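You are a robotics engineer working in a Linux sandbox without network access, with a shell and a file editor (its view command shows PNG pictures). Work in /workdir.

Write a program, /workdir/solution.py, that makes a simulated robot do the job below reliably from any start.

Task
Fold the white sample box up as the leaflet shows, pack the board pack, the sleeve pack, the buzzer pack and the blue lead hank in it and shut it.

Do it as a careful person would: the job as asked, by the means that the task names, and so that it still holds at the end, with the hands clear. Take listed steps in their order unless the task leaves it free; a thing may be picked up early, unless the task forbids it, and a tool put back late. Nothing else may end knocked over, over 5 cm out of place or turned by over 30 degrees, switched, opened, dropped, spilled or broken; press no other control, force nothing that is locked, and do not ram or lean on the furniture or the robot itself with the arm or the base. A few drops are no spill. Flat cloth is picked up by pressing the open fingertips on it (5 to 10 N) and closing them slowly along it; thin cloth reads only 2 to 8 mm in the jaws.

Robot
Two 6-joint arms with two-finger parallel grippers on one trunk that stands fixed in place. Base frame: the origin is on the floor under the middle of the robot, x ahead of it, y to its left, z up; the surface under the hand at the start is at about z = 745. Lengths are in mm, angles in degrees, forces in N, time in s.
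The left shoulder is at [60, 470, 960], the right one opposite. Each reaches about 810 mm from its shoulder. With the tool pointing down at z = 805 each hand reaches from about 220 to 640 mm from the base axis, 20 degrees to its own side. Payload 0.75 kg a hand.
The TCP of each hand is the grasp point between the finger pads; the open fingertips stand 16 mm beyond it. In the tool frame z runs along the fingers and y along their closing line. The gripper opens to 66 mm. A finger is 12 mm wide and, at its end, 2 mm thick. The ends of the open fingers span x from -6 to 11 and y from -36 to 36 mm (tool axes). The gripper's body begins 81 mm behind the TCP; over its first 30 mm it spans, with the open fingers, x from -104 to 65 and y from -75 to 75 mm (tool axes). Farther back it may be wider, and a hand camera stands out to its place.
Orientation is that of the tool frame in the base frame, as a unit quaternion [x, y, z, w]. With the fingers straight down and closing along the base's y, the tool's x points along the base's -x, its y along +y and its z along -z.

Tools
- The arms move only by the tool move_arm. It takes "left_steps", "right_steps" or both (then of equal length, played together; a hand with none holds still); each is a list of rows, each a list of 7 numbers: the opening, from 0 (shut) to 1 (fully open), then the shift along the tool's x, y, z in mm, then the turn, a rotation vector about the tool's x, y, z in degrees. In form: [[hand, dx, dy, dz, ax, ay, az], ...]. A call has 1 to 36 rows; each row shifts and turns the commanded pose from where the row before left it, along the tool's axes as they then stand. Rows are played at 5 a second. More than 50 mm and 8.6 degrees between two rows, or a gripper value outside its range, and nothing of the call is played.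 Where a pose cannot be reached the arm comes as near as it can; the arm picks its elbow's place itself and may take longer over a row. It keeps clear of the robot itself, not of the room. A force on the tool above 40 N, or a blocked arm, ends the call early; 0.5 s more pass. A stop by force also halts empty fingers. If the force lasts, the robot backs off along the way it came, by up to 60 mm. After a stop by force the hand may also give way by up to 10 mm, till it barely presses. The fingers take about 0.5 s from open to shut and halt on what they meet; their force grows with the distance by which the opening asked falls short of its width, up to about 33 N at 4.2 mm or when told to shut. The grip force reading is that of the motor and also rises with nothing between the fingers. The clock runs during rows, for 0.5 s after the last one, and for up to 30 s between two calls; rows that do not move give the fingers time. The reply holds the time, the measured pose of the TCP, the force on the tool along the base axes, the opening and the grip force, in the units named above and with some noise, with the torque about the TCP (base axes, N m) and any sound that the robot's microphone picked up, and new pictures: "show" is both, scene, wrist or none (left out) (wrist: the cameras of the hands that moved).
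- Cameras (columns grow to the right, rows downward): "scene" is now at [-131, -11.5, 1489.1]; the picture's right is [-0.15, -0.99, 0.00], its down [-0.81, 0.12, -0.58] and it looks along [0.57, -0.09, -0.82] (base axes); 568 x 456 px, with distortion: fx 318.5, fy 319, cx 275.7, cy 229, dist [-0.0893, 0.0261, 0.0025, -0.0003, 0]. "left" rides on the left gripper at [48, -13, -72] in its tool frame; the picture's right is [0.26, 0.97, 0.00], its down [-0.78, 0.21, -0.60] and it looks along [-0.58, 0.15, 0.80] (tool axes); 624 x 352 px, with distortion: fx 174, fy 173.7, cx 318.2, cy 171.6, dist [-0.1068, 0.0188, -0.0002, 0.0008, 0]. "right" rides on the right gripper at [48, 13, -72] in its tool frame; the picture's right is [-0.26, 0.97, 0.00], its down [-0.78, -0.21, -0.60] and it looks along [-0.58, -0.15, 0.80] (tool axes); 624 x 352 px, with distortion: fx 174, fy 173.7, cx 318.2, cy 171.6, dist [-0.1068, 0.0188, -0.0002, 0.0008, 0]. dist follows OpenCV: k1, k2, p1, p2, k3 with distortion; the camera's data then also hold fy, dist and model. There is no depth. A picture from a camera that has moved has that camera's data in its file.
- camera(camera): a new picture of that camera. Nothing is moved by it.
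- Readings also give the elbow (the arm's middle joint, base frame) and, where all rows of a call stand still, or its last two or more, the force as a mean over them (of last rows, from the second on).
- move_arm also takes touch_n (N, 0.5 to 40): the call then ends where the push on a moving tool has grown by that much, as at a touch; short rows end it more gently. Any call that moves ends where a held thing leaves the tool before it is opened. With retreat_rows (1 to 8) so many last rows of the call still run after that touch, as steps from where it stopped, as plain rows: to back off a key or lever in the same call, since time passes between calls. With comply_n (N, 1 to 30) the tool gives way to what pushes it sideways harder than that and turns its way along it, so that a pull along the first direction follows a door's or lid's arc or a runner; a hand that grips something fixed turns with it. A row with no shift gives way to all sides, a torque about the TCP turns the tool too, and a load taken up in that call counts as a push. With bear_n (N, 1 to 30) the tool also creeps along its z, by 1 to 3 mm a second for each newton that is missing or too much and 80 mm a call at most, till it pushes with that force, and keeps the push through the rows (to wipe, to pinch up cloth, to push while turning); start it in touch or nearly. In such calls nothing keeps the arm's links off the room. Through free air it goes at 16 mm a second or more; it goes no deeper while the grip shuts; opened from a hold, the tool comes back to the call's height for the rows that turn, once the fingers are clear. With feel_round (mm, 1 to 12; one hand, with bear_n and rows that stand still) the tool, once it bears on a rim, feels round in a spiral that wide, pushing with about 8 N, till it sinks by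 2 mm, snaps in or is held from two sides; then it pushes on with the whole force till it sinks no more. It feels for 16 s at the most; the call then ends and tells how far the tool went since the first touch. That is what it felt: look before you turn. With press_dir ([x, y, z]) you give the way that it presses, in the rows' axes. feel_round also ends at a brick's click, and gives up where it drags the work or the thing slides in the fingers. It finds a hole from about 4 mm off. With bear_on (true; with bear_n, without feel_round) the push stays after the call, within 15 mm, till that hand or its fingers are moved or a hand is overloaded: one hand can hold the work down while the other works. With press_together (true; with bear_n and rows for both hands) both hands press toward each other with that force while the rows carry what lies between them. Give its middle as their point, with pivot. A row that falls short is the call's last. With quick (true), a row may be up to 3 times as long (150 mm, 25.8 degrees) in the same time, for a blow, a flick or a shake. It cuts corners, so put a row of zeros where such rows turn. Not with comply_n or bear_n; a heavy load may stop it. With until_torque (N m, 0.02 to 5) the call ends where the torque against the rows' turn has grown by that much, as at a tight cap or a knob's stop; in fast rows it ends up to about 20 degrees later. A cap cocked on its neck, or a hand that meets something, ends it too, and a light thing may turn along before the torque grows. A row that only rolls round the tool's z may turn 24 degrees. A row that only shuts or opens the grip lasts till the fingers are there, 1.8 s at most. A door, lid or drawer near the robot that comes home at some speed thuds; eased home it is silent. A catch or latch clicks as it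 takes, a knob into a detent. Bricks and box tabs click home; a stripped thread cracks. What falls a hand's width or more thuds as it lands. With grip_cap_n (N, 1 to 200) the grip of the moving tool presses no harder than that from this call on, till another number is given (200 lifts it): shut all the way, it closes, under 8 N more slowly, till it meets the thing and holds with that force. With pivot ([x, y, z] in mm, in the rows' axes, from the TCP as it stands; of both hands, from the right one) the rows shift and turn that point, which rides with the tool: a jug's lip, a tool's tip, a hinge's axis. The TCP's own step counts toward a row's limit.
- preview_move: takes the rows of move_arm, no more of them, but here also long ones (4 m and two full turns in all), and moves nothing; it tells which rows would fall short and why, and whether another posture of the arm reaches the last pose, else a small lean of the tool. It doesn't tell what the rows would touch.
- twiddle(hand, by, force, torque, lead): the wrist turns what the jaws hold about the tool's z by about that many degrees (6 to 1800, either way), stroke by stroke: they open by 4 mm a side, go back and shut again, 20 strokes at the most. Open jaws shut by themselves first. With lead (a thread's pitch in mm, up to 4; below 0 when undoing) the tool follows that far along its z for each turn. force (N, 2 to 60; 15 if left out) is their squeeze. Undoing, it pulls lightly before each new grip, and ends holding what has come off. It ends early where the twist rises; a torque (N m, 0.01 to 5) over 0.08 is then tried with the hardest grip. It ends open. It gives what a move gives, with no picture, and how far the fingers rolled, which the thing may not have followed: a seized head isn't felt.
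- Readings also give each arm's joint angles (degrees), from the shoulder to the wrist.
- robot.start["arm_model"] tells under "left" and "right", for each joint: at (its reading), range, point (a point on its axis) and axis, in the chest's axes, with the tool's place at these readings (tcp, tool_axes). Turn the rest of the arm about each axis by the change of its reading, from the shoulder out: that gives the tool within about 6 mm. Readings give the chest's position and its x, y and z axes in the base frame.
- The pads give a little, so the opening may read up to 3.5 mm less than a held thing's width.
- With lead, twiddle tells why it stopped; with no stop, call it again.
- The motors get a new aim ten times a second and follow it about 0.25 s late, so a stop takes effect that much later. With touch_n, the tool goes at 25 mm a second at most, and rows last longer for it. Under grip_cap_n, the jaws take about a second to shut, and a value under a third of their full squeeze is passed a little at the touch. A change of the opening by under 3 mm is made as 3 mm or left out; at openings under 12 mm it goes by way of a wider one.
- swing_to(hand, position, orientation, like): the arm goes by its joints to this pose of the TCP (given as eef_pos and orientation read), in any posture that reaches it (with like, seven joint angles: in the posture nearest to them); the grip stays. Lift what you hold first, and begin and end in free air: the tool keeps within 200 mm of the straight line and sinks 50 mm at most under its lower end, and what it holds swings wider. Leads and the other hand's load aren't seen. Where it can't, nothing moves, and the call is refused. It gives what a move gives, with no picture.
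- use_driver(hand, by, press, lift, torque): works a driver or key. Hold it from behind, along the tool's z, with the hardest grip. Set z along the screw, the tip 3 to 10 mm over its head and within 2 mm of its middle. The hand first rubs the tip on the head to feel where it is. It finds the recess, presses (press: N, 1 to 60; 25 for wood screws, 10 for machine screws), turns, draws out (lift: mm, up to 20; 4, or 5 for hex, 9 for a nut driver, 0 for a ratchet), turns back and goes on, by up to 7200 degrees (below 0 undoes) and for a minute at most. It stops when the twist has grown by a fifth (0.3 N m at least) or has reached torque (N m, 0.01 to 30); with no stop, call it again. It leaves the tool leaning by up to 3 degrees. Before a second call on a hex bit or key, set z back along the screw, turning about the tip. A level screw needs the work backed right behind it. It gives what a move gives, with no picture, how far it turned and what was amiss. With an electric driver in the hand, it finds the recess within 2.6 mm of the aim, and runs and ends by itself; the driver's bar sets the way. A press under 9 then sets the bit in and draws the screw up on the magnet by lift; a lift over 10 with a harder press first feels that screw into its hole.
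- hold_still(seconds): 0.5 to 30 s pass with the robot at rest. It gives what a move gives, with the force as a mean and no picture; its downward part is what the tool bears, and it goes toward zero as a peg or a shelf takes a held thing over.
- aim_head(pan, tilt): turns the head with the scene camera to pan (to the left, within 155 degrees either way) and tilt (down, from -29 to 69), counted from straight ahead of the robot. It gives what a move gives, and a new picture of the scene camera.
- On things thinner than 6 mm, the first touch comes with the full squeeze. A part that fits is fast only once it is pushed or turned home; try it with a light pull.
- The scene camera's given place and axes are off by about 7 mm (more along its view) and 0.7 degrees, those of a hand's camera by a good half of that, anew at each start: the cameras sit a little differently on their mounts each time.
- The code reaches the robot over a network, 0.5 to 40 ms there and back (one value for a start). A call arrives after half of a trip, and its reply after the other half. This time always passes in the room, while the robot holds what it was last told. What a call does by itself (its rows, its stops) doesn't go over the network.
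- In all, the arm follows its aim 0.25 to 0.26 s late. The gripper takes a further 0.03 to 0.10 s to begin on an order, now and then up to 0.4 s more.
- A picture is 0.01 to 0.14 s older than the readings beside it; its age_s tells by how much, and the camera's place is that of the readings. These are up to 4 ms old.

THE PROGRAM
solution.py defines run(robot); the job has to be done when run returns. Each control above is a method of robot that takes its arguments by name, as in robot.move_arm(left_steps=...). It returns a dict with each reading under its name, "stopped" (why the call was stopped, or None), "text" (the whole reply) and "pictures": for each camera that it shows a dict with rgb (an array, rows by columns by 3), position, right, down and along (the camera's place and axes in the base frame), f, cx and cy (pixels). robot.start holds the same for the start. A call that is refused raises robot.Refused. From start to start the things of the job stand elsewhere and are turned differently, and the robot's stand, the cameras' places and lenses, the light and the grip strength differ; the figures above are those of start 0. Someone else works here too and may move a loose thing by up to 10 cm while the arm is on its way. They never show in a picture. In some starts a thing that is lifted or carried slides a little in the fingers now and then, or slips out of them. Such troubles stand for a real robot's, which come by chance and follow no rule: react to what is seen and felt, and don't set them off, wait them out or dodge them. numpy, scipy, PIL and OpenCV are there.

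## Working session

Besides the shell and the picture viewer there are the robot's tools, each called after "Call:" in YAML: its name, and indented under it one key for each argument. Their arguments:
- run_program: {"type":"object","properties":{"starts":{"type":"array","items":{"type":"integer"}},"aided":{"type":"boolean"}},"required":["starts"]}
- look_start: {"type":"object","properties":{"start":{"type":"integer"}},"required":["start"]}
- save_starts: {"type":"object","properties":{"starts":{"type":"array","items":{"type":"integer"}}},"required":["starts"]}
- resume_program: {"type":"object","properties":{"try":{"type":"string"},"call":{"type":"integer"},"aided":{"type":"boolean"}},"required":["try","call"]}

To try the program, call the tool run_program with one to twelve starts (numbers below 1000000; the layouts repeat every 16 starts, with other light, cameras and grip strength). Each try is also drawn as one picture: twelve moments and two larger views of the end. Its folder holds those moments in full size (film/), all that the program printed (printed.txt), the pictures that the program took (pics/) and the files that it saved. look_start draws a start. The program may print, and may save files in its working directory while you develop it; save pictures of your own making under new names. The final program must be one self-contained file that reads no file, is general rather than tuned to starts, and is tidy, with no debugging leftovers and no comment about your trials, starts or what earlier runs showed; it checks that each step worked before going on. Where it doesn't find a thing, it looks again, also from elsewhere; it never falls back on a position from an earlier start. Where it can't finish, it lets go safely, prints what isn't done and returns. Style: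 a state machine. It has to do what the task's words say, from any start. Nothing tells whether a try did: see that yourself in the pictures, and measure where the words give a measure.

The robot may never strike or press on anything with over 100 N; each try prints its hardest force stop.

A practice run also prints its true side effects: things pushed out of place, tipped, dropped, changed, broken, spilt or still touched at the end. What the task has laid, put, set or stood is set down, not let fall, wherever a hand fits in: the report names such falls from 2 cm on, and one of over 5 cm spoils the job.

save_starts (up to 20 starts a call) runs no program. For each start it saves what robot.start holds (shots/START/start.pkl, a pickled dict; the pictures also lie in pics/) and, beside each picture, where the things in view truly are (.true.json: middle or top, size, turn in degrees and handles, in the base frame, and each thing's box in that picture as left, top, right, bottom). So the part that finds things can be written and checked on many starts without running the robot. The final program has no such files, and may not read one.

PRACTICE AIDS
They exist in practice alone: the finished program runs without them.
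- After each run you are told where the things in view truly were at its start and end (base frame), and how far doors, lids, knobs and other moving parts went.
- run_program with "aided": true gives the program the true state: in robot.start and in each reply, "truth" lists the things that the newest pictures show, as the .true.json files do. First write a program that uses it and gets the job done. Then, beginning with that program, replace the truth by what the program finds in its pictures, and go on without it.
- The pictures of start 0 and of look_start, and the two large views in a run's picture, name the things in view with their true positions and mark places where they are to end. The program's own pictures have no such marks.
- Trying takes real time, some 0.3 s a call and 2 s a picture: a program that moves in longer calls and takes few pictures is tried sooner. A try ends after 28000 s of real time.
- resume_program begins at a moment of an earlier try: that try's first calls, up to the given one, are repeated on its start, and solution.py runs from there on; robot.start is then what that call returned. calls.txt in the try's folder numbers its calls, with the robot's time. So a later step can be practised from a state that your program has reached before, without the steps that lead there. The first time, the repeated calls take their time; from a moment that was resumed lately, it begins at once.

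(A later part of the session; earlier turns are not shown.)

```bash
cd /workdir && cat src/b_model.py
```

```text
# ---------------------------------------------------------------- the box

CARD = 3.0


def both_halves(half):
    half = np.array(half, float)
    return np.r_[half, half[::-1] * [-1, 1]]


def make_panels():
    """name: (parent, point of the crease, its axis, outline), on the flat blank.

    The blank's origin is the middle of its floor, its x points to the right side, its y to the lid.
    """
    panels = {
        'floor': (None, None, None, both_halves([(86.5, -79), (86.5, 79)])),
        'front': ('floor', (0, -79), -EX, both_halves([(86.7, -130.2), (86.7, -79)])),
        'top': ('front', (0, -130.2), -EX, both_halves([(84.2, -136.9), (84.2, -130.2)])),
        'inner': ('top', (0, -136.9), -EX, both_halves(
            [(30, -187.5), (31, -190.5), (64, -190.5), (65, -187.5), (81.5, -187.5), (84.2, -136.9)])),
        'back': ('floor', (0, 79), EX, both_halves([(86.7, 79), (86.7, 130.2)])),
        'lid': ('back', (0, 130.2), EX, both_halves([(82, 130.2), (82, 278.2)])),
        'flap': ('lid', (0, 278.2), EX, both_halves([(77, 278.2), (66, 320.4)])),
    }
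    side = np.array([(86.5, -75.8), (138, -75.8), (138, 75.8), (86.5, 75.8)])
    wing = np.array([(82, 136.3), (91, 138.3), (99, 143.4), (107, 152), (116, 165.5), (125, 183), (125, 254.8),
                     (82, 271.5)])
    for s, name in ((1, 'right'), (-1, 'left')):
        panels[name + ' side'] = ('floor', (86.5 * s, 0), -s * EY, (side * [s, 1])[::s])
        for e, end, far in ((1, 'back', 134.3), (-1, 'front', 136.6)):
            ear = np.array([(90, 75.8), (136, 75.8), (136, far - 20.3), (126, far), (90, far)])
            panels[f'{name} {end} ear'] = (name + ' side', (0, 75.8 * e), e * EX, (ear * [s, e])[::s * e])
        panels[name + ' wing'] = ('lid', (82 * s, 0), -s * EY, (wing * [s, 1])[::s])
    return panels


PANELS = make_panels()
CREASES = [name for name in PANELS if name != 'floor']


def outline_points(step=4.0):
    """Points along all panels' outlines: panel number, place, and the way the outline runs there."""
    rows = []
    for k, panel in enumerate(PANELS.values()):
        for a, b in zip(panel[3], np.roll(panel[3], -1, 0)):
            n = max(1, int(norm(b - a) / step))
            rows += [(k, *(a + (b - a) * (i + 0.5) / n), *unit(b - a), norm(b - a)) for i in range(n)]
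    rows = np.array(rows)
    zero = np.zeros(len(rows))
    return rows[:, 0].astype(int), np.c_[rows[:, 1:3], zero], np.c_[rows[:, 3:5], zero], rows[:, 5] > 6


RIM_PANEL, RIM, RIM_WAY, RIM_LONG = outline_points()


def panel_frames(place, angles):
    """For each panel the (R, t) that takes its middle plane from the flat blank into the base frame."""
    R = turn(V(place[4], place[5], 0)) @ rz(place[2])
    frames = {'floor': (R, V(place[0], place[1], TABLE + CARD / 2 + place[3]))}
    for name, angle in zip(CREASES, angles):
        parent, point, axis, _ = PANELS[name]
        R, t = frames[parent]
        Q, c = turn(axis * angle), V(*point, 0)
        frames[name] = (R @ Q, t + R @ (c - Q @ c))
    return frames


# ---------------------------------------------------------------- pictures

def grid(low, high, cell, height=0.0):
    xs, ys = np.arange(low[0], high[0], cell), np.arange(low[1], high[1], cell)
    return np.stack(np.meshgrid(xs, ys, [TABLE + height], indexing='ij'), -1)[:, :, 0]


def cast(eye, points, height=0.0):
    """Where the lines from an eye through points meet a level plane."""
    d = points - eye
    return (eye + d * (TABLE + height - eye[2]) / np.minimum(d[:, 2:], -10))[:, :2]


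class View:
    """A picture, with the camera's pose as the robot reads it. Colours are relative to the table's."""

    def __init__(self, name, picture, q=None):
        self.name, self.q = name, q
        self.rgb = np.asarray(picture['rgb'])
        self.height, self.width = self.rgb.shape[:2]
        self.place = V(*picture['position'])
        u, _, vt = np.linalg.svd(np.c_[picture['right'], picture['down'], picture['along']])
        self.axes = u @ vt
        self.focal = V(picture['f'], picture.get('fy', picture['f']))
        self.centre = V(picture['cx'], picture['cy'])
        self.dist = V(*picture.get('dist', np.zeros(5)))
        self.image = cv2.GaussianBlur(self.rgb.astype(np.float32), (0, 0), 0.7)
        c = self.sample((self.place, self.axes), grid((280, -300), (560, 560), 8)).reshape(-1, 3)
        brown = c[(tint(c) < -0.22) & (c[:, 1] > 50)]
        self.image /= np.median(brown, 0) if len(brown) > 30 else V(160, 130, 95)

    def project(self, pose, points):
        c = (points - pose[0]) @ pose[1]
        z = np.maximum(c[..., 2], 0.3 * np.hypot(c[..., 0], c[..., 1]) + 1e-6)
        x, y = c[..., 0] / z, c[..., 1] / z
        k1, k2, p1, p2, k3 = self.dist
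        r2 = x * x + y * y
        g = 1 + r2 * (k1 + r2 * (k2 + r2 * k3))
        u = x * g + 2 * p1 * x * y + p2 * (r2 + 2 * x * x)
        v = y * g + p1 * (r2 + 2 * y * y) + 2 * p2 * x * y
        return np.stack([u, v], -1) * self.focal + self.centre

    def sees(self, pose, points):
        uv, d = self.project(pose, points), points - pose[0]
        return ((uv > 3).all(-1) & (uv < [self.width - 4, self.height - 4]).all(-1)
                & (d @ pose[1][:, 2] > 0.42 * norm(d, axis=-1)))

    def colours(self, uv):
        return np.stack([map_coordinates(self.image[..., k], [uv[..., 1], uv[..., 0]], order=1, mode='nearest')
                         for k in range(3)], -1)

    def sample(self, pose, points):
        """The colours at points in space; black where they are out of view."""
        return self.colours(self.project(pose, points)) * self.sees(pose, points)[..., None]


def ramp(value, start, full):
    return np.clip((value - start) / (full - start), 0, 1).astype(np.float32)


def tint(c):
    return np.log((c[..., 2] + 0.05) / (c[..., 0] + 0.05))


def whiteness(c):
    return c[..., 2] - 0.8 * c[..., 0]


def is_table(c):
    return (np.abs(tint(c)) < 0.18) & (c[..., 1] > 0.45) & (c[..., 0] < 1.18 * c[..., 1])


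def is_card(c):
    return (tint(c) > 0.2) & (c[..., 1] > 0.9)


def correlate(image, kernel):
    return cv2.filter2D(image, -1, kernel.astype(np.float32), borderType=cv2.BORDER_CONSTANT)


# ---------------------------------------------------------------- what is known of arms, cameras and box

class Fit(namedtuple('Fit', 'x cov good bad')):
    """A belief after a view, and how many points of the box's outline bear it out or belie it."""

    @property
    def merit(self):
        return self.good - 1.5 * self.bad

    @property
    def sound(self):
        return self.good >= 30 and self.bad < 0.3 * self.good


class Belief:
    """A Gaussian over the joints' reading errors, the cameras' mounts, the box's place and its creases.

    It is refined by fitting the box's outline to pictures.
    """

    def __init__(self):
        spreads = {'box': [30, 30, rad(10), 0.3, 1e-4, 1e-4], 'creases': [1e-4] * len(CREASES),
                   'scene mount': [6] * 3 + [rad(0.7)] * 3, 'scene glare': [0.3],
                   'jitter': [0.4] * 3 + [rad(0.1)] * 3}
        for hand in SIDE:
            spreads[hand + ' joints'] = rad([1, 0.6, 0.6, 3, 1.5, 2])
            spreads[hand + ' mount'] = [3.5] * 3 + [rad(0.35)] * 3
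            spreads[hand + ' glare'] = [0.3]
        self.at, n = {}, 0
        for key, s in spreads.items():
            self.at[key] = np.arange(n, n + len(s))
            n += len(s)
        self.at['place'] = self.at['box'][:3]
        self.spreads, self.backdrop = spreads, (-1e6, 1e6)
        self.x = np.zeros(n)
        self.cov = np.diag(np.concatenate(list(spreads.values())) ** 2)

    def __getitem__(self, key):
        return self.x[self.at[key]]

    def suppose(self, index, value, spread):
        """Forget some entries and start them anew."""
        self.x[index] = value
        self.cov[index, :] = self.cov[:, index] = 0
        self.cov[index, index] = np.square(spread)

    def loosen(self, mm):
        """Allow for the box having moved by about this much."""
        index = self.at['place']
        self.cov[index, index] += V(mm, mm, mm / 150) ** 2

    def freeze(self, *keys):
        for key in keys:
            self.suppose(self.at[key], self[key], 1e-4)

    def crease(self, name):
        return self.at['creases'][CREASES.index(name)]

    def angle(self, name):
        return deg(self.x[self.crease(name)])

    def bend(self, name, angle, spread=0.005):
        self.suppose(self.crease(name), rad(angle), rad(spread))

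    def bent(self, angles):
        """A guess with other angles at some creases."""
        x = self.x.copy()
        for name, angle in angles.items():
            x[self.crease(name)] = rad(angle)
        return x

    def frames(self, x=None):
        x = self.x if x is None else x
        return panel_frames(x[self.at['box']], x[self.at['creases']])

    def camera(self, view, x=None):
        """Where a view's camera truly was."""
        x = self.x if x is None else x
        p, R = view.place, view.axes
        if view.q is not None:
            p0, R0 = forward(view.name, view.q)
            p1, R1 = forward(view.name, view.q + x[self.at[view.name + ' joints']])
            p, R = p1 + R1 @ R0.T @ (p - p0), R1 @ R0.T @ R
        m = x[self.at[view.name + ' mount']] + x[self.at['jitter']]
        return p + R @ m[:3], R @ turn(m[3:])

    def rim(self, x, faces, pick=slice(None), along=0.0):
        R, t = map(np.array, zip(*self.frames(x).values()))
        k = RIM_PANEL[pick]
        local = RIM[pick] + RIM_WAY[pick] * along + faces[k, None] * EZ * CARD / 2
        return np.einsum('nij,nj->ni', R[k], local) + t[k]

    @staticmethod
    def fill(outlines, shape):
        mask = np.zeros(shape, np.uint8)
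        for k in range(len(PANELS)):
            cv2.fillPoly(mask, [np.round(outlines[RIM_PANEL == k].clip(-3000, 3000) * 8).astype(np.int32)], 1, shift=3)
        return cv2.morphologyEx(mask, cv2.MORPH_CLOSE, np.ones((5, 5), np.uint8))

    def shadow(self, view, height=0.0):
        """The box's outlines, cast from a view's camera on a level plane."""
        return cast(self.camera(view)[0], self.rim(self.x, np.ones(len(PANELS))), height)

    def cover(self, view, points, margin):
        """Where on a level grid of points the box shows in a view."""
        cell = points[1, 0, 0] - points[0, 0, 0]
        outlines = (self.shadow(view, points[0, 0, 2] - TABLE) - points[0, 0, :2]) / cell
        size = int(margin / cell) * 2 + 1
        return cv2.dilate(self.fill(outlines[:, ::-1], points.shape[:2]), np.ones((size, size), np.uint8))

    def contour(self, view, x):
        """The outline points that lie on the box's silhouette, their pixels and outward normals."""
        pose = self.camera(view, x)
        faces = V(*[np.sign(R[:, 2] @ (pose[0] - t)) for R, t in self.frames(x).values()])
        points = self.rim(x, faces)
        uv = view.project(pose, points)
        way = view.project(pose, self.rim(x, faces, along=0.5)) - uv
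        normal = np.c_[-way[:, 1], way[:, 0]] * faces[RIM_PANEL, None] / (norm(way, axis=1)[:, None] + 1e-9)
        mask = self.fill(uv, (view.height, view.width))
        behind = cast(pose[0], points)[:, 0]
        keep = RIM_LONG & view.sees(pose, points) & (behind > self.backdrop[0]) & (behind < self.backdrop[1])
        for out in (2.5, 5):
            probe = np.round(uv + out * normal).astype(int).clip(0, [view.width - 1, view.height - 1])
            keep &= mask[probe[:, 1], probe[:, 0]] == 0
        pick = np.flatnonzero(keep)
        return faces, pick, uv[pick], normal[pick]

    def slopes(self, view, x, free, faces, pick, normal):
        """How far each contour point moves along its normal with each free entry."""
        def pixels(y):
            return ((view.project(self.camera(view, y), self.rim(y, faces, pick)) * normal).sum(1)
                    + y[self.at[view.name + ' glare'][0]])
        base, J = pixels(x), np.zeros((len(pick), len(x)))
        for i in free:
            y = x.copy()
            y[i] += 1e-4
            J[:, i] = (pixels(y) - base) / 1e-4
        return J

    @staticmethod
    def find_edges(view, uv, normal, reach):
        """Along each normal, how far off the step from card to table lies, and whether there is one."""
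        s = np.arange(-reach - 3.5, reach + 3.6, 0.5)
        c = view.colours(uv[:, None] + s[None, :, None] * normal[:, None])
        step = whiteness(c[:, 5:-9]) - whiteness(c[:, 9:-5])
        inside, outside = c[:, :-14], c[:, 14:]
        fits = is_table(outside) & (tint(inside) - tint(outside) > 0.15) & (inside[..., 1] > 0.6)
        score = step * fits / (1 + (s[7:-7] / (reach + 1)) ** 2)
        i, k = np.arange(len(uv)), score.argmax(1).clip(1, step.shape[1] - 2)
        a, b, d = step[i, k - 1], step[i, k], step[i, k + 1]
        found = (score[i, k] > 0.06) & (b >= a) & (b >= d)
        return s[k + 7] + 0.25 * (a - d) / np.minimum(a - 2 * b + d, -1e-9), found

    def fit(self, view, guess=None, reaches=(16, 16, 8, 8, 4, 4, 2.5, 2.5)):
        """The belief after a view, starting from its own mean or from another guess."""
        x = mean = self.x if guess is None else guess
        fit = Fit(x, self.cov, 0, 0)
        keys = ['box', 'creases', 'jitter'] + [k for k in self.at if k.startswith(view.name)]
        free = [i for k in keys for i in self.at[k] if self.cov[i, i] > 1e-7]
        prior = np.linalg.inv(self.cov)
        for reach in reaches:
            faces, pick, uv, normal = self.contour(view, x)
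            if len(pick) < 5:
                break
            off, found = self.find_edges(view, uv, normal, reach)
            off = off - x[self.at[view.name + ' glare'][0]]
            J = self.slopes(view, x, free, faces, pick, normal)
            scale, dx = max(0.5, reach / 5), np.zeros(len(x))
            for _ in range(5):
                w = found / (1 + ((off - J @ dx) / scale) ** 2) ** (2 if reach < 5 else 1) / (2 * scale) ** 2
                cov = np.linalg.inv(prior + J.T @ (J * w[:, None]))
                dx = cov @ (J.T @ (w * off) + prior @ (mean - x))
            x = x + dx
            good = found & (np.abs(off - J @ dx) < 1.2)
            bad = is_table(view.colours(uv - 2 * normal)) | is_card(view.colours(uv + 3 * normal))
            fit = Fit(x, cov, int(good.sum()), int((bad & ~good).sum()))
        return fit

    def search(self, view, turns, cell=4.0):
        """The box's place, turned by one of `turns`, where the view shows its shape best."""
        points = grid((150, -400), (720, 720), cell)
        c = view.sample(self.camera(view), points)
        white = ramp(whiteness(c), 0.3, 0.6) * (c[..., 1] > 0.8) - is_table(c)
        outlines, half, best = self.shadow(view) - self['place'][:2], int(380 / cell), (-np.inf,)
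        for angle in turns:
            inside = self.fill((outlines @ rz(angle)[:2, :2].T / cell + half)[:, ::-1], (2 * half + 1,) * 2)
            band = np.ones((11, 11), np.uint8)
            score = correlate(white, 2.0 * inside - cv2.dilate(inside, band) - 0.8 * cv2.erode(inside, band))
            best = max(best, (score.max(), *points.reshape(-1, 3)[score.argmax(), :2], angle))
        return V(best[1], best[2], wrap(self['place'][2] + best[3]))

    def adopt(self, fit):
        self.x, self.cov = fit.x.copy(), (fit.cov + fit.cov.T) / 2
        self.suppose(self.at['jitter'], 0, self.spreads['jitter'])


# ---------------------------------------------------------------- the table and the packs

Pack = namedtuple('Pack', 'name length width height colour labelled')
Spot = namedtuple('Spot', 'point yaw score')


def pinkness(c):
    r, g, b = np.moveaxis(np.log(c + 0.05), -1, 0)
    return ramp(r + 0.7 * b - 1.7 * g, 0.08, 0.3) * ramp(b - g, -0.1, 0.1)


def blackness(c):
    return ramp(c[..., 0], 0.8, 0.45) * ramp(tint(c), 0.05, 0.2)


def orangeness(c):
    return ramp(tint(c), -0.12, -0.45)


def blueness(c):
    return ramp(tint(c), 0.15, 0.9) * ramp(c[..., 0], 1.15, 0.8) * ramp(c[..., 2], 0.45, 0.8)


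BOARD = Pack('board pack', 66, 42, 20, pinkness, True)
SLEEVE = Pack('sleeve pack', 56, 40, 18, blackness, True)
BUZZER = Pack('buzzer pack', 58, 36, 18, orangeness, True)
HANK = Pack('blue lead hank', 66, 36, 20, blueness, False)


def find_pack(belief, view, pack, low, high, cell, base=0.0, taken=()):
    """Where a pack that stands at height `base` shows best between two corners, away from points that are `taken`."""
    height = base + pack.height * (1 if pack.labelled else 0.7)
    points = grid(V(*low) - 50, V(*high) + 50, cell, height)
    c = view.sample(belief.camera(view), points)
    colour = pack.colour(c)
    face = ramp(c[..., 1], 1.05, 1.45) if pack.labelled else colour
    allowed = (points[..., :2] >= low).all(-1) & (points[..., :2] <= high).all(-1)
    for point in taken:
        allowed &= norm(points[..., :2] - point[:2], axis=-1) > 33
    if not base:
        allowed &= belief.cover(view, points, 10) == 0
    reach = np.arange(-int(52 / cell), int(52 / cell) + 1) * cell
    x, y = np.meshgrid(reach, reach, indexing='ij')
    yaws, shapes, rims = rad(np.arange(0, 180, 3 * cell)), [], []
    for yaw in yaws:
        out = np.maximum(np.abs(x * np.cos(yaw) + y * np.sin(yaw)) - pack.length / 2,
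                         np.abs(y * np.cos(yaw) - x * np.sin(yaw)) - pack.width / 2)
        inner = ramp(out, cell / 2 - 2.5, -cell / 2 - 2.5)
        near, far = (ramp(out, end + cell / 2, end - cell / 2) - inner for end in (2, 8))
        inner, near, far = (k / k.sum() for k in (inner, near, far))
        shapes.append(correlate(face, inner - (near if pack.labelled else far)))
        rims.append(correlate(colour, far - inner) if pack.labelled else np.ones_like(colour))
    best, shape = np.argmax(shapes, 0), np.max(shapes, 0)
    peaks = shape == cv2.dilate(shape, np.ones((int(15 / cell) * 2 + 1,) * 2, np.uint8))
    score = shape * ramp(np.take_along_axis(np.array(rims), best[None], 0)[0], 0, 0.2) ** 0.5 * peaks * allowed
    k = np.unravel_index(score.argmax(), score.shape)
    return Spot(V(*points[k][:2], TABLE + base), yaws[best[k]], float(score[k]))


def find_table(belief, view, cell=4.0):
    """The table's near edge and right edge, and the foot of what stands behind the blank."""
    points = grid((150, -600), (850, 560), cell)
    card = belief.cover(view, points, 8)
    top = is_table(view.sample(belief.camera(view), points)) | card
    _, parts = cv2.connectedComponents(cv2.morphologyEx(top, cv2.MORPH_OPEN, np.ones((3, 3), np.uint8)))
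    top = parts == np.bincount(parts[card > 0]).argmax()
    x, y = np.where(top, points[..., 0], np.nan), np.where(top, points[..., 1], np.nan)
    xs, ys = points[:, 0, 0], points[0, :, 1]
    near = np.median(np.fmin.reduce(x[:, (ys > -250) & (ys < 300)], 0, initial=xs[-1]))
    right = np.median(np.fmin.reduce(y[(xs > near + 20) & (xs < near + 250)], 1, initial=0))
    foot = np.percentile(np.fmax.reduce(x[:, (ys > 0) & (ys < 450)], 0, initial=xs[0]), 20)
    return near, right, foot
```

```bash
cd /workdir && cat src/d_bench.py src/e_job.py src/z_run.py
```

```text
# ---------------------------------------------------------------- finding and handling the things

# Calibration poses about a target: along and across the line from the shoulder, height, the two leans, spin.
CALIBRATION = [(0, 0, 140, 0, 0, 130), (50, 10, 80, .5, 0, -40), (-50, 0, 80, .25, -.35, 85),
               (0, 40, 80, .1, .35, 180), (40, -50, 80, .45, -.25, -120)]
HEAD_AIMS = [(5, 52), (22, 48), (-12, 48), (5, 62)]
PACK_SEEN = 0.2


class Bench(Rig):
    """The rig with what it knows of the table, the box and the packs."""

    def __init__(self, robot):
        super().__init__(robot)
        self.near = self.right_edge = self.foot = None
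        self.loose, self.spots = [BOARD, SLEEVE, BUZZER, HANK], {}

    @property
    def box(self):
        """The frame on the table under the middle of the box's floor."""
        x, y, yaw, rise = self.belief['box'][:4]
        return Frame(rz(yaw), V(x, y, TABLE + rise))

    def panel(self, name, pitch=0.0, angles=None):
        """The flat blank's frame as it rides on a panel, with the box tipped about its front edge."""
        R, t = self.belief.frames(self.belief.bent(angles or {}))[name]
        Q, edge = turn(self.box.axes[:, 0] * rad(pitch)), self.box.point(0, -80.5, 0)
        return Frame(Q @ R, edge + Q @ (t - edge))

    def sight(self, camera, moved=6, guesses=({},), turns=40, aim=None):
        """Fit the box to a new picture, from each guess at its creases; search if it is not where it was."""
        view, belief = self.look(camera, aim), self.belief
        belief.loosen(moved)
        fit = max((belief.fit(view, belief.bent(guess)) for guess in guesses), key=lambda f: f.merit)
        if not fit.sound and turns:
            lost = copy.deepcopy(belief)
            lost.suppose(lost.at['place'], lost.search(view, rad(np.arange(-turns, turns + 1, 5))), (15, 15, 0.1))
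            fit = max(fit, *(lost.fit(view, lost.bent(guess)) for guess in guesses), key=lambda f: f.merit)
        if fit.sound:
            belief.adopt(fit)
        return view if fit.sound else None

    def locate(self, *cameras, **options):
        """Find the box with the first of the cameras that shows it."""
        for camera in cameras:
            view = self.sight(camera, **options)
            if view:
                return view
        raise Trouble('the box is not seen')

    def overview(self, **options):
        """Find the box with the head camera, turning the head if need be."""
        for aim in HEAD_AIMS:
            view = self.sight('scene', aim=aim, **options)
            if view:
                return view
        raise Trouble('the box is not seen')

    def calibrate_arm(self, arm, target):
        """Learn an arm's joint errors and its camera's mount from views of the blank."""
        belief, out = self.belief, unit((target - shoulder(arm.hand)) * [1, 1, 0])
        across, used = np.cross(EZ, out) * SIDE[arm.hand], 0
        for along, aside, height, lean, tilt, spin in CALIBRATION:
            point = target + along * out + aside * across + height * EZ
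            axes = tool(lean * out + tilt * across - EZ, x=np.cos(rad(spin)) * out + np.sin(rad(spin)) * across)
            self.travel(arm, Way(point, arm.eased(point, axes), JAW), height=75)
            view, guesses = self.look(arm.hand), np.tile(belief.x, (3, 1))
            guesses[:, belief.at[arm.hand + ' joints'][3]] += rad([0, -4, 4])
            fit = max((belief.fit(view, guess) for guess in guesses[:1 if used else 3]), key=lambda f: f.merit)
            if fit.sound:
                belief.adopt(fit)
                used += 1
        if used < 4:
            raise Trouble(f'the {arm.hand} camera does not show the blank')

    def carry(self, arm, x, y, yaw=0.0):
        """Slide the box, which the arm grips, to a place."""
        box, (p, R) = self.box, arm.pose(arm.goal.q)
        there = Frame(rz(rad(yaw)), V(x, y, box.origin[2]))
        self.move(arm, there.way(box.local(p), box.axes.T @ R), pace=12, swing=3)
        self.belief.suppose(self.belief.at['place'], (x, y, rad(yaw)), (4, 4, 0.04))

    def grip(self, arm, low, high, what, rows=5, **options):
        """Shut the jaws, and check that they hold something of the right thickness."""
        self.move(arm, *dwell(rows, opening=0), **options)
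        if not low < arm.opening < high:
            raise Trouble(f'the {arm.hand} hand missed {what}')

    # ------------------------------------------------------------ packs

    def find_packs(self, view):
        """Note where the packs that are still to be packed show on the table."""
        found = {}
        for pack in sorted(self.loose, key=lambda pack: pack is SLEEVE):
            spot = find_pack(self.belief, view, pack, (self.near, self.right_edge), (self.foot, 400), 2.5,
                             taken=[spot.point for spot in found.values()])
            if spot.score > PACK_SEEN:
                found[pack] = spot
        self.spots.update(found)

    def seek(self, pack):
        """Look for a pack with the head camera, then with the right hand's camera from several places."""
        self.spots.pop(pack, None)
        self.park(self.right)
        self.find_packs(self.look('scene'))
        for x, y in ((360, -260), (460, -200), (460, -70), (360, -120)):
            if pack not in self.spots:
                point = V(x, y, TABLE + 150)
                self.travel(self.right, Way(point, self.right.eased(point, DOWN), JAW), height=150)
                self.find_packs(self.look('right'))
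        if pack not in self.spots:
            raise Trouble(f'the {pack.name} is not found')

    def over(self, spot, height):
        """The way with the right hand's jaws across a pack."""
        along = V(np.cos(spot.yaw), np.sin(spot.yaw), 0)
        axes = tool(-EZ, x=-along if along @ (1, 0.3, 0) > 0 else along)
        point = spot.point + height * EZ
        return Way(point, self.right.eased(point, axes))

    def in_reach(self, spot):
        return norm((spot.point - shoulder('right'))[:2]) < 610

    def drag(self, pack):
        """Press on a pack that lies too far off and draw it nearer."""
        arm, spot = self.right, self.spots[pack]
        off = (spot.point - shoulder('right')) * [1, 1, 0]
        back = unit(-unit(off) - 0.3 * EY)
        start = spot.point + 6 * back + pack.height * EZ
        end = start + back * (norm(off) - 555)
        tip = V(6, 0, 16)
        axes = arm.eased(start, tool(-EZ - 0.4 * back, x=back), tip)
        self.move(arm, Way(start + 12 * EZ, axes, 22, tip=tip), free=True)
        self.move(arm, Way(start, tip=tip), *dwell(2, push=-6 * EZ), Way(push=2 * back - 6 * EZ), Way(end, tip=tip),
                  Way(push=0), Way(end + 30 * EZ, tip=tip), pace=8)
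        self.spots[pack] = spot._replace(point=spot.point + end - start)

    def pick(self, pack):
        """Grip a pack across its width; gives the pose of the fingertips against the pack."""
        arm = self.right
        for _ in range(8):
            if pack not in self.spots:
                self.seek(pack)
            spot = self.spots.pop(pack)
            above, out = self.over(spot, 85), unit((spot.point - shoulder('right')) * [1, 1, 0])
            axes = above.axes if self.in_reach(spot) else arm.eased(above.point, tool(0.4 * out - EZ, x=-out))
            self.travel(arm, Way(above.point, axes, JAW), height=85)
            seen = find_pack(self.belief, self.look('right'), pack, spot.point[:2] - 45, spot.point[:2] + 45, 1.5,
                             taken=[other.point for other in self.spots.values()])
            if seen.score < PACK_SEEN:
                continue
            self.spots[pack] = seen
            if norm(seen.point - spot.point) > 22:
                continue
            if not self.in_reach(seen):
                self.drag(pack)
                continue
            way = self.over(seen, 4)
            way = way._replace(point=way.point + EZ * abs(way.axes[2, 1]) * pack.width / 2)
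            self.travel(arm, way._replace(point=way.point + 32 * EZ), height=36)
            self.move(arm, way, Way(), pace=10)
            del self.spots[pack]
            if arm.lag()[2] > -8:
                self.move(arm, *dwell(6, opening=0), grip_cap_n=20)
                if abs(arm.opening - pack.width + 1.5) < 6:
                    p, R = arm.pose(arm.q)
                    return Frame(R.T @ rz(seen.yaw), R.T @ (seen.point - p))
            self.move(arm, *dwell(4, opening=JAW), Way(way.point + 50 * EZ))
            self.spots[pack] = seen
        raise Trouble(f'the {pack.name} cannot be picked up')

    def put(self, pack, held, point, yaw, height):
        """Carry the gripped pack at a height, set it down and let go of it."""
        arm, (p, R) = self.right, self.right.pose(self.right.goal.q)
        lengthwise = rz(yaw) if (R @ held.axes)[:, 0] @ rz(yaw)[:, 0] > 0 else rz(yaw + np.pi)
        level = lengthwise @ held.axes.T
        tip = TIP + held.origin
        axes = arm.eased(point, level, tip)
        tilt = np.abs((axes @ held.axes)[2, :2]) @ (pack.length / 2, pack.width / 2)
        top = V(*point[:2], TABLE + height + tilt)
        self.move(arm, Way(V(*p[:2], TABLE + height + 4)), Way(top, axes, tip=tip), Way(), swing=6)
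        if arm.opening < pack.width - 10:
            raise Trouble(f'the {pack.name} slipped out')
        self.move(arm, Way(point + EZ * (tilt + 12), tip=tip), Way(), pace=12)
        self.move(arm, Way(point + EZ * tilt + arm.lag() * [1, 1, 0], tip=tip), Way(push=-2 * EZ), Way(), pace=5)
        self.move(arm, *dwell(4, opening=pack.width + 7, push=0), Way(top + 8 * EZ, tip=tip), pace=12, grip_cap_n=200)

    def free_place(self):
        """A place on the right of the table, clear of the other packs."""
        places = grid((max(self.near + 50, 300), max(self.right_edge + 42, -380)),
                      (min(self.near + 270, 540), -175), 5).reshape(-1, 3)
        room = np.min([np.full(len(places), 95)] + [norm(places - s.point, axis=1) for s in self.spots.values()], 0)
        return places[np.argmax(room - 0.05 * norm(places - (350, -300, TABLE), axis=1))]

# ---------------------------------------------------------------- the job

HALF = {-1: 'left', 1: 'right'}                     # the box's left half lies toward the robot
STROKES = [(11, 17, 4), (13, 18, 6), (9, 17, 3), (15, 19, 8)]      # squeeze, push down, push inward (N)


class Pinch:
    """The left hand astride the crease of side `s`, one fingertip on the floor and the other outside."""

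    LENGTH = 51.5

    def __init__(self, bench, s):
        self.bench, self.arm, self.s = bench, bench.left, s
        self.lean = max((0.15, -0.15, 0.3, -0.3, 0.45, -0.45), key=lambda lean: min(40, self.free_roll(lean)))
        self.most = self.free_roll(self.lean)
        if self.most < 20:
            raise Trouble(f'the left arm does not reach the {HALF[s]} side')

    def free_roll(self, lean):
        """How far the hand can roll if it leans so along the crease."""
        self.lean = lean
        for roll in range(0, 56, 4):
            point, axes, _, _, tip = self.way(5, 0, roll, 3)
            if not self.arm.reaches(point, axes, tip) or self.arm.solve(point, axes, tip)[4] < rad(20):
                return roll - 4
        return 52

    def tip(self, gap):
        return V(6 * np.sign(self.lean), -self.s * gap / 2, 16)

    def way(self, inset, height, roll, gap, asked=None, down=0, inward=0):
        """The hand rolled about its inner fingertip, which is `inset` from the crease."""
        axes = turn(-self.s * rad(roll) * EY) @ tool((0, -self.lean, -1), y=EX)
        point = self.s * (86.5 - inset), 10, CARD + height + 2 * np.sin(rad(max(0, roll)))
        return self.bench.box.way(point, axes, gap if asked is None else asked, (-self.s * inward, 0, -down),
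                                  self.tip(gap))

    def follow(self, inset):
        """The box has gone with the inner fingertip."""
        belief = self.bench.belief
        shift = self.arm.where(self.tip(self.arm.opening)) - self.way(inset, 0, 0, 0).point
        belief.x[belief.at['place'][:2]] += shift[:2]

    def stroke(self, angle, squeeze, down, inward):
        """Pinch the side between its edge and the floor, and roll the hand to bend it up."""
        move, arm, way = self.bench.move, self.arm, self.way
        reach, rise = self.LENGTH * np.cos(angle), self.LENGTH * np.sin(angle)
        inset, asked = JAW - reach - 4, reach - 8
        move(arm, way(inset, 12, -2.6, JAW), Way(), free=True)
        move(arm, way(inset, 0, -2.6, JAW), way(inset, 0, -2.6, JAW, JAW, down),
             *[way(inset + 1, 0, -2.6, 62, asked, down, inward)] * 7, pace=4, grip_cap_n=squeeze)
        inset = arm.opening - reach
        self.follow(inset)
        rolls = np.r_[-2, -1.2, 0, 2, np.linspace(5, self.most, 11)]
        across = np.minimum(self.LENGTH, inset * np.sin(rad(rolls)) + rise)
        gaps = inset * np.cos(rad(rolls)) + np.sqrt(self.LENGTH ** 2 - across ** 2)
        move(arm, *[way(inset + min(3, k / 4), 0, roll, gap, asked, down, inward)
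                    for k, (roll, gap) in enumerate(zip(rolls, gaps))], pace=8, swing=6.5)
        wide = min(JAW, arm.opening + 4)
        move(arm, way(inset, 1, self.most, wide), way(inset, 5, self.most, wide), way(6, 8, self.most - 7, JAW),
             way(6, 14, 10, JAW), pace=8, swing=6.5)

    def fold_over(self):
        """Shut the jaws on the side, which stands it up, and twist it inward and back."""
        move, arm, way = self.bench.move, self.arm, self.way
        move(arm, way(10, 12, -2, JAW), Way(), free=True)
        move(arm, way(10, 0, -2, JAW), way(10, 0, -2, JAW, JAW, 7), pace=4)
        move(arm, *[way(2 + 8 * gap / JAW, 0, 0, gap, gap - 3, 7) for gap in np.linspace(60, 3, 10)], *dwell(3),
             pace=8, grip_cap_n=25)
        if not 0.8 < arm.opening < 5:
            raise Trouble(f'the left hand missed the {HALF[self.s]} side')
        self.follow(2)
        move(arm, way(2, 0, min(47, self.most), 3, 0, 7))
        self.bench.wait(4)
        move(arm, way(2, 0, 0, 3, 0, 4), way(2, 3, 0, 3, 0), grip_cap_n=200)


class Job(Bench):
    """The job's states. Each gives the name of the next one, or raises Trouble and is begun anew."""

    def __init__(self, robot):
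        super().__init__(robot)
        self.done, self.holding = set(), {}

    @property
    def work_x(self):
        return np.clip(self.near + 75, 378, 410)

    def survey(self):
        self.park(self.left, self.right)
        self.belief.suppose(self.belief.at['place'], (420, 150, 0), (30, 30, 0.2))
        view = self.overview(turns=180)
        self.near, self.right_edge, self.foot = find_table(self.belief, view)
        self.belief.backdrop = self.near + 4, self.foot - 4
        return 'calibrate'

    def calibrate(self):
        self.overview(moved=0)
        x, y = self.belief['place'][:2]
        x = np.clip(x, 340, self.foot - 200)
        for arm, target in ((self.left, V(x, np.clip(y, 100, 240), TABLE)),
                            (self.right, V(x, np.clip(y - 130, -40, 60), TABLE))):
            self.calibrate_arm(arm, target)
            self.park(arm)
        self.locate('scene', moved=0)
        self.belief.freeze(*[f'{hand} {part}' for hand in SIDE for part in ('joints', 'mount')], 'scene mount')
        return 'clear'

    def clear(self):
        """Move the packs off the part of the table where the box is folded."""
        for _ in range(8):
            self.spots.clear()
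            self.find_packs(self.overview())
            for pack in self.loose:
                if pack not in self.spots:
                    self.seek(pack)
            strays = [pack for pack, spot in self.spots.items() if spot.point[1] > -160]
            if not strays:
                return 'sides'
            for pack in sorted(strays, key=lambda pack: norm(self.spots[pack].point - shoulder('right'))):
                held = self.pick(pack)
                place = self.free_place()
                self.put(pack, held, place, 0, 28)
                self.spots[pack] = Spot(place, 0.0, 1.0)
            self.park(self.right)
        raise Trouble('the packs stay in the way')

    # ------------------------------------------------------------ the two sides

    def raise_side(self, s):
        """Bend a side up stroke by stroke, then grip it by its faces and fold it over. The grip stays."""
        side, height = HALF[s] + ' side', 70
        for stroke in range(10):
            pinch, aimed = Pinch(self, s), self.box.origin
            self.travel(self.left, pinch.way(10, 55, 0, JAW), height=height)
            self.belief.bend(side, 0, 12)
            self.locate('left', 'scene', guesses=[{side: angle} for angle in (0, 15, 30, 50, 75)])
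            self.belief.bend(side, self.belief.angle(side))
            if norm(self.box.origin - aimed) > 20:
                continue
            if self.belief.angle(side) > 27:
                pinch.fold_over()
                return pinch
            pinch.stroke(rad(max(0, self.belief.angle(side))), *STROKES[stroke // 2 % len(STROKES)])
            height = 0
        raise Trouble(f'the {side} does not come up')

    def side_room(self, s):
        """How much room the hand has at a side, before the robot's stand or the leaflet."""
        x = self.box.point(s * 138, 10, 0)[0]
        return self.foot - 77 - x if s > 0 else x - max(247, self.near - 50)

    def sides(self):
        self.locate('scene')
        flat = sorted((s for s in HALF if HALF[s] + ' side' not in self.done), key=self.side_room, reverse=True)
        for s in flat:
            pinch = self.raise_side(s)
            if s == flat[-1]:
                x = self.work_x
            else:
                x = max(self.near + 85, 392) if s > 0 else max(self.near + 75, min(385, self.foot - 215))
            self.carry(self.left, x, 200)
            self.move(self.left, pinch.way(24, 3, 0, 52), *dwell(3), pinch.way(24, 75, 0, 52), pace=15)
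            side = HALF[s] + ' side'
            self.belief.bend(side, 70, 10)
            self.locate('left', 'scene', guesses=[{side: angle} for angle in (30, 55, 75)])
            if self.belief.angle(side) < 50:
                raise Trouble(f'the {side} does not stay up')
            self.done.add(side)
        return 'square'

    def let_go(self):
        """Open the hands, draw them back along the fingers and park them."""
        self.holding.clear()
        for arm in (self.right, self.left):
            p, R = arm.pose(arm.goal.q)
            for ways in (dwell(4, opening=min(JAW, arm.opening + 20), push=0), [Way(p - 50 * R[:, 2])]):
                with contextlib.suppress(Trouble):
                    self.move(arm, *ways, pace=12, grip_cap_n=200)
        for arm in (self.right, self.left):
            with contextlib.suppress(Trouble):
                self.park(arm)
```

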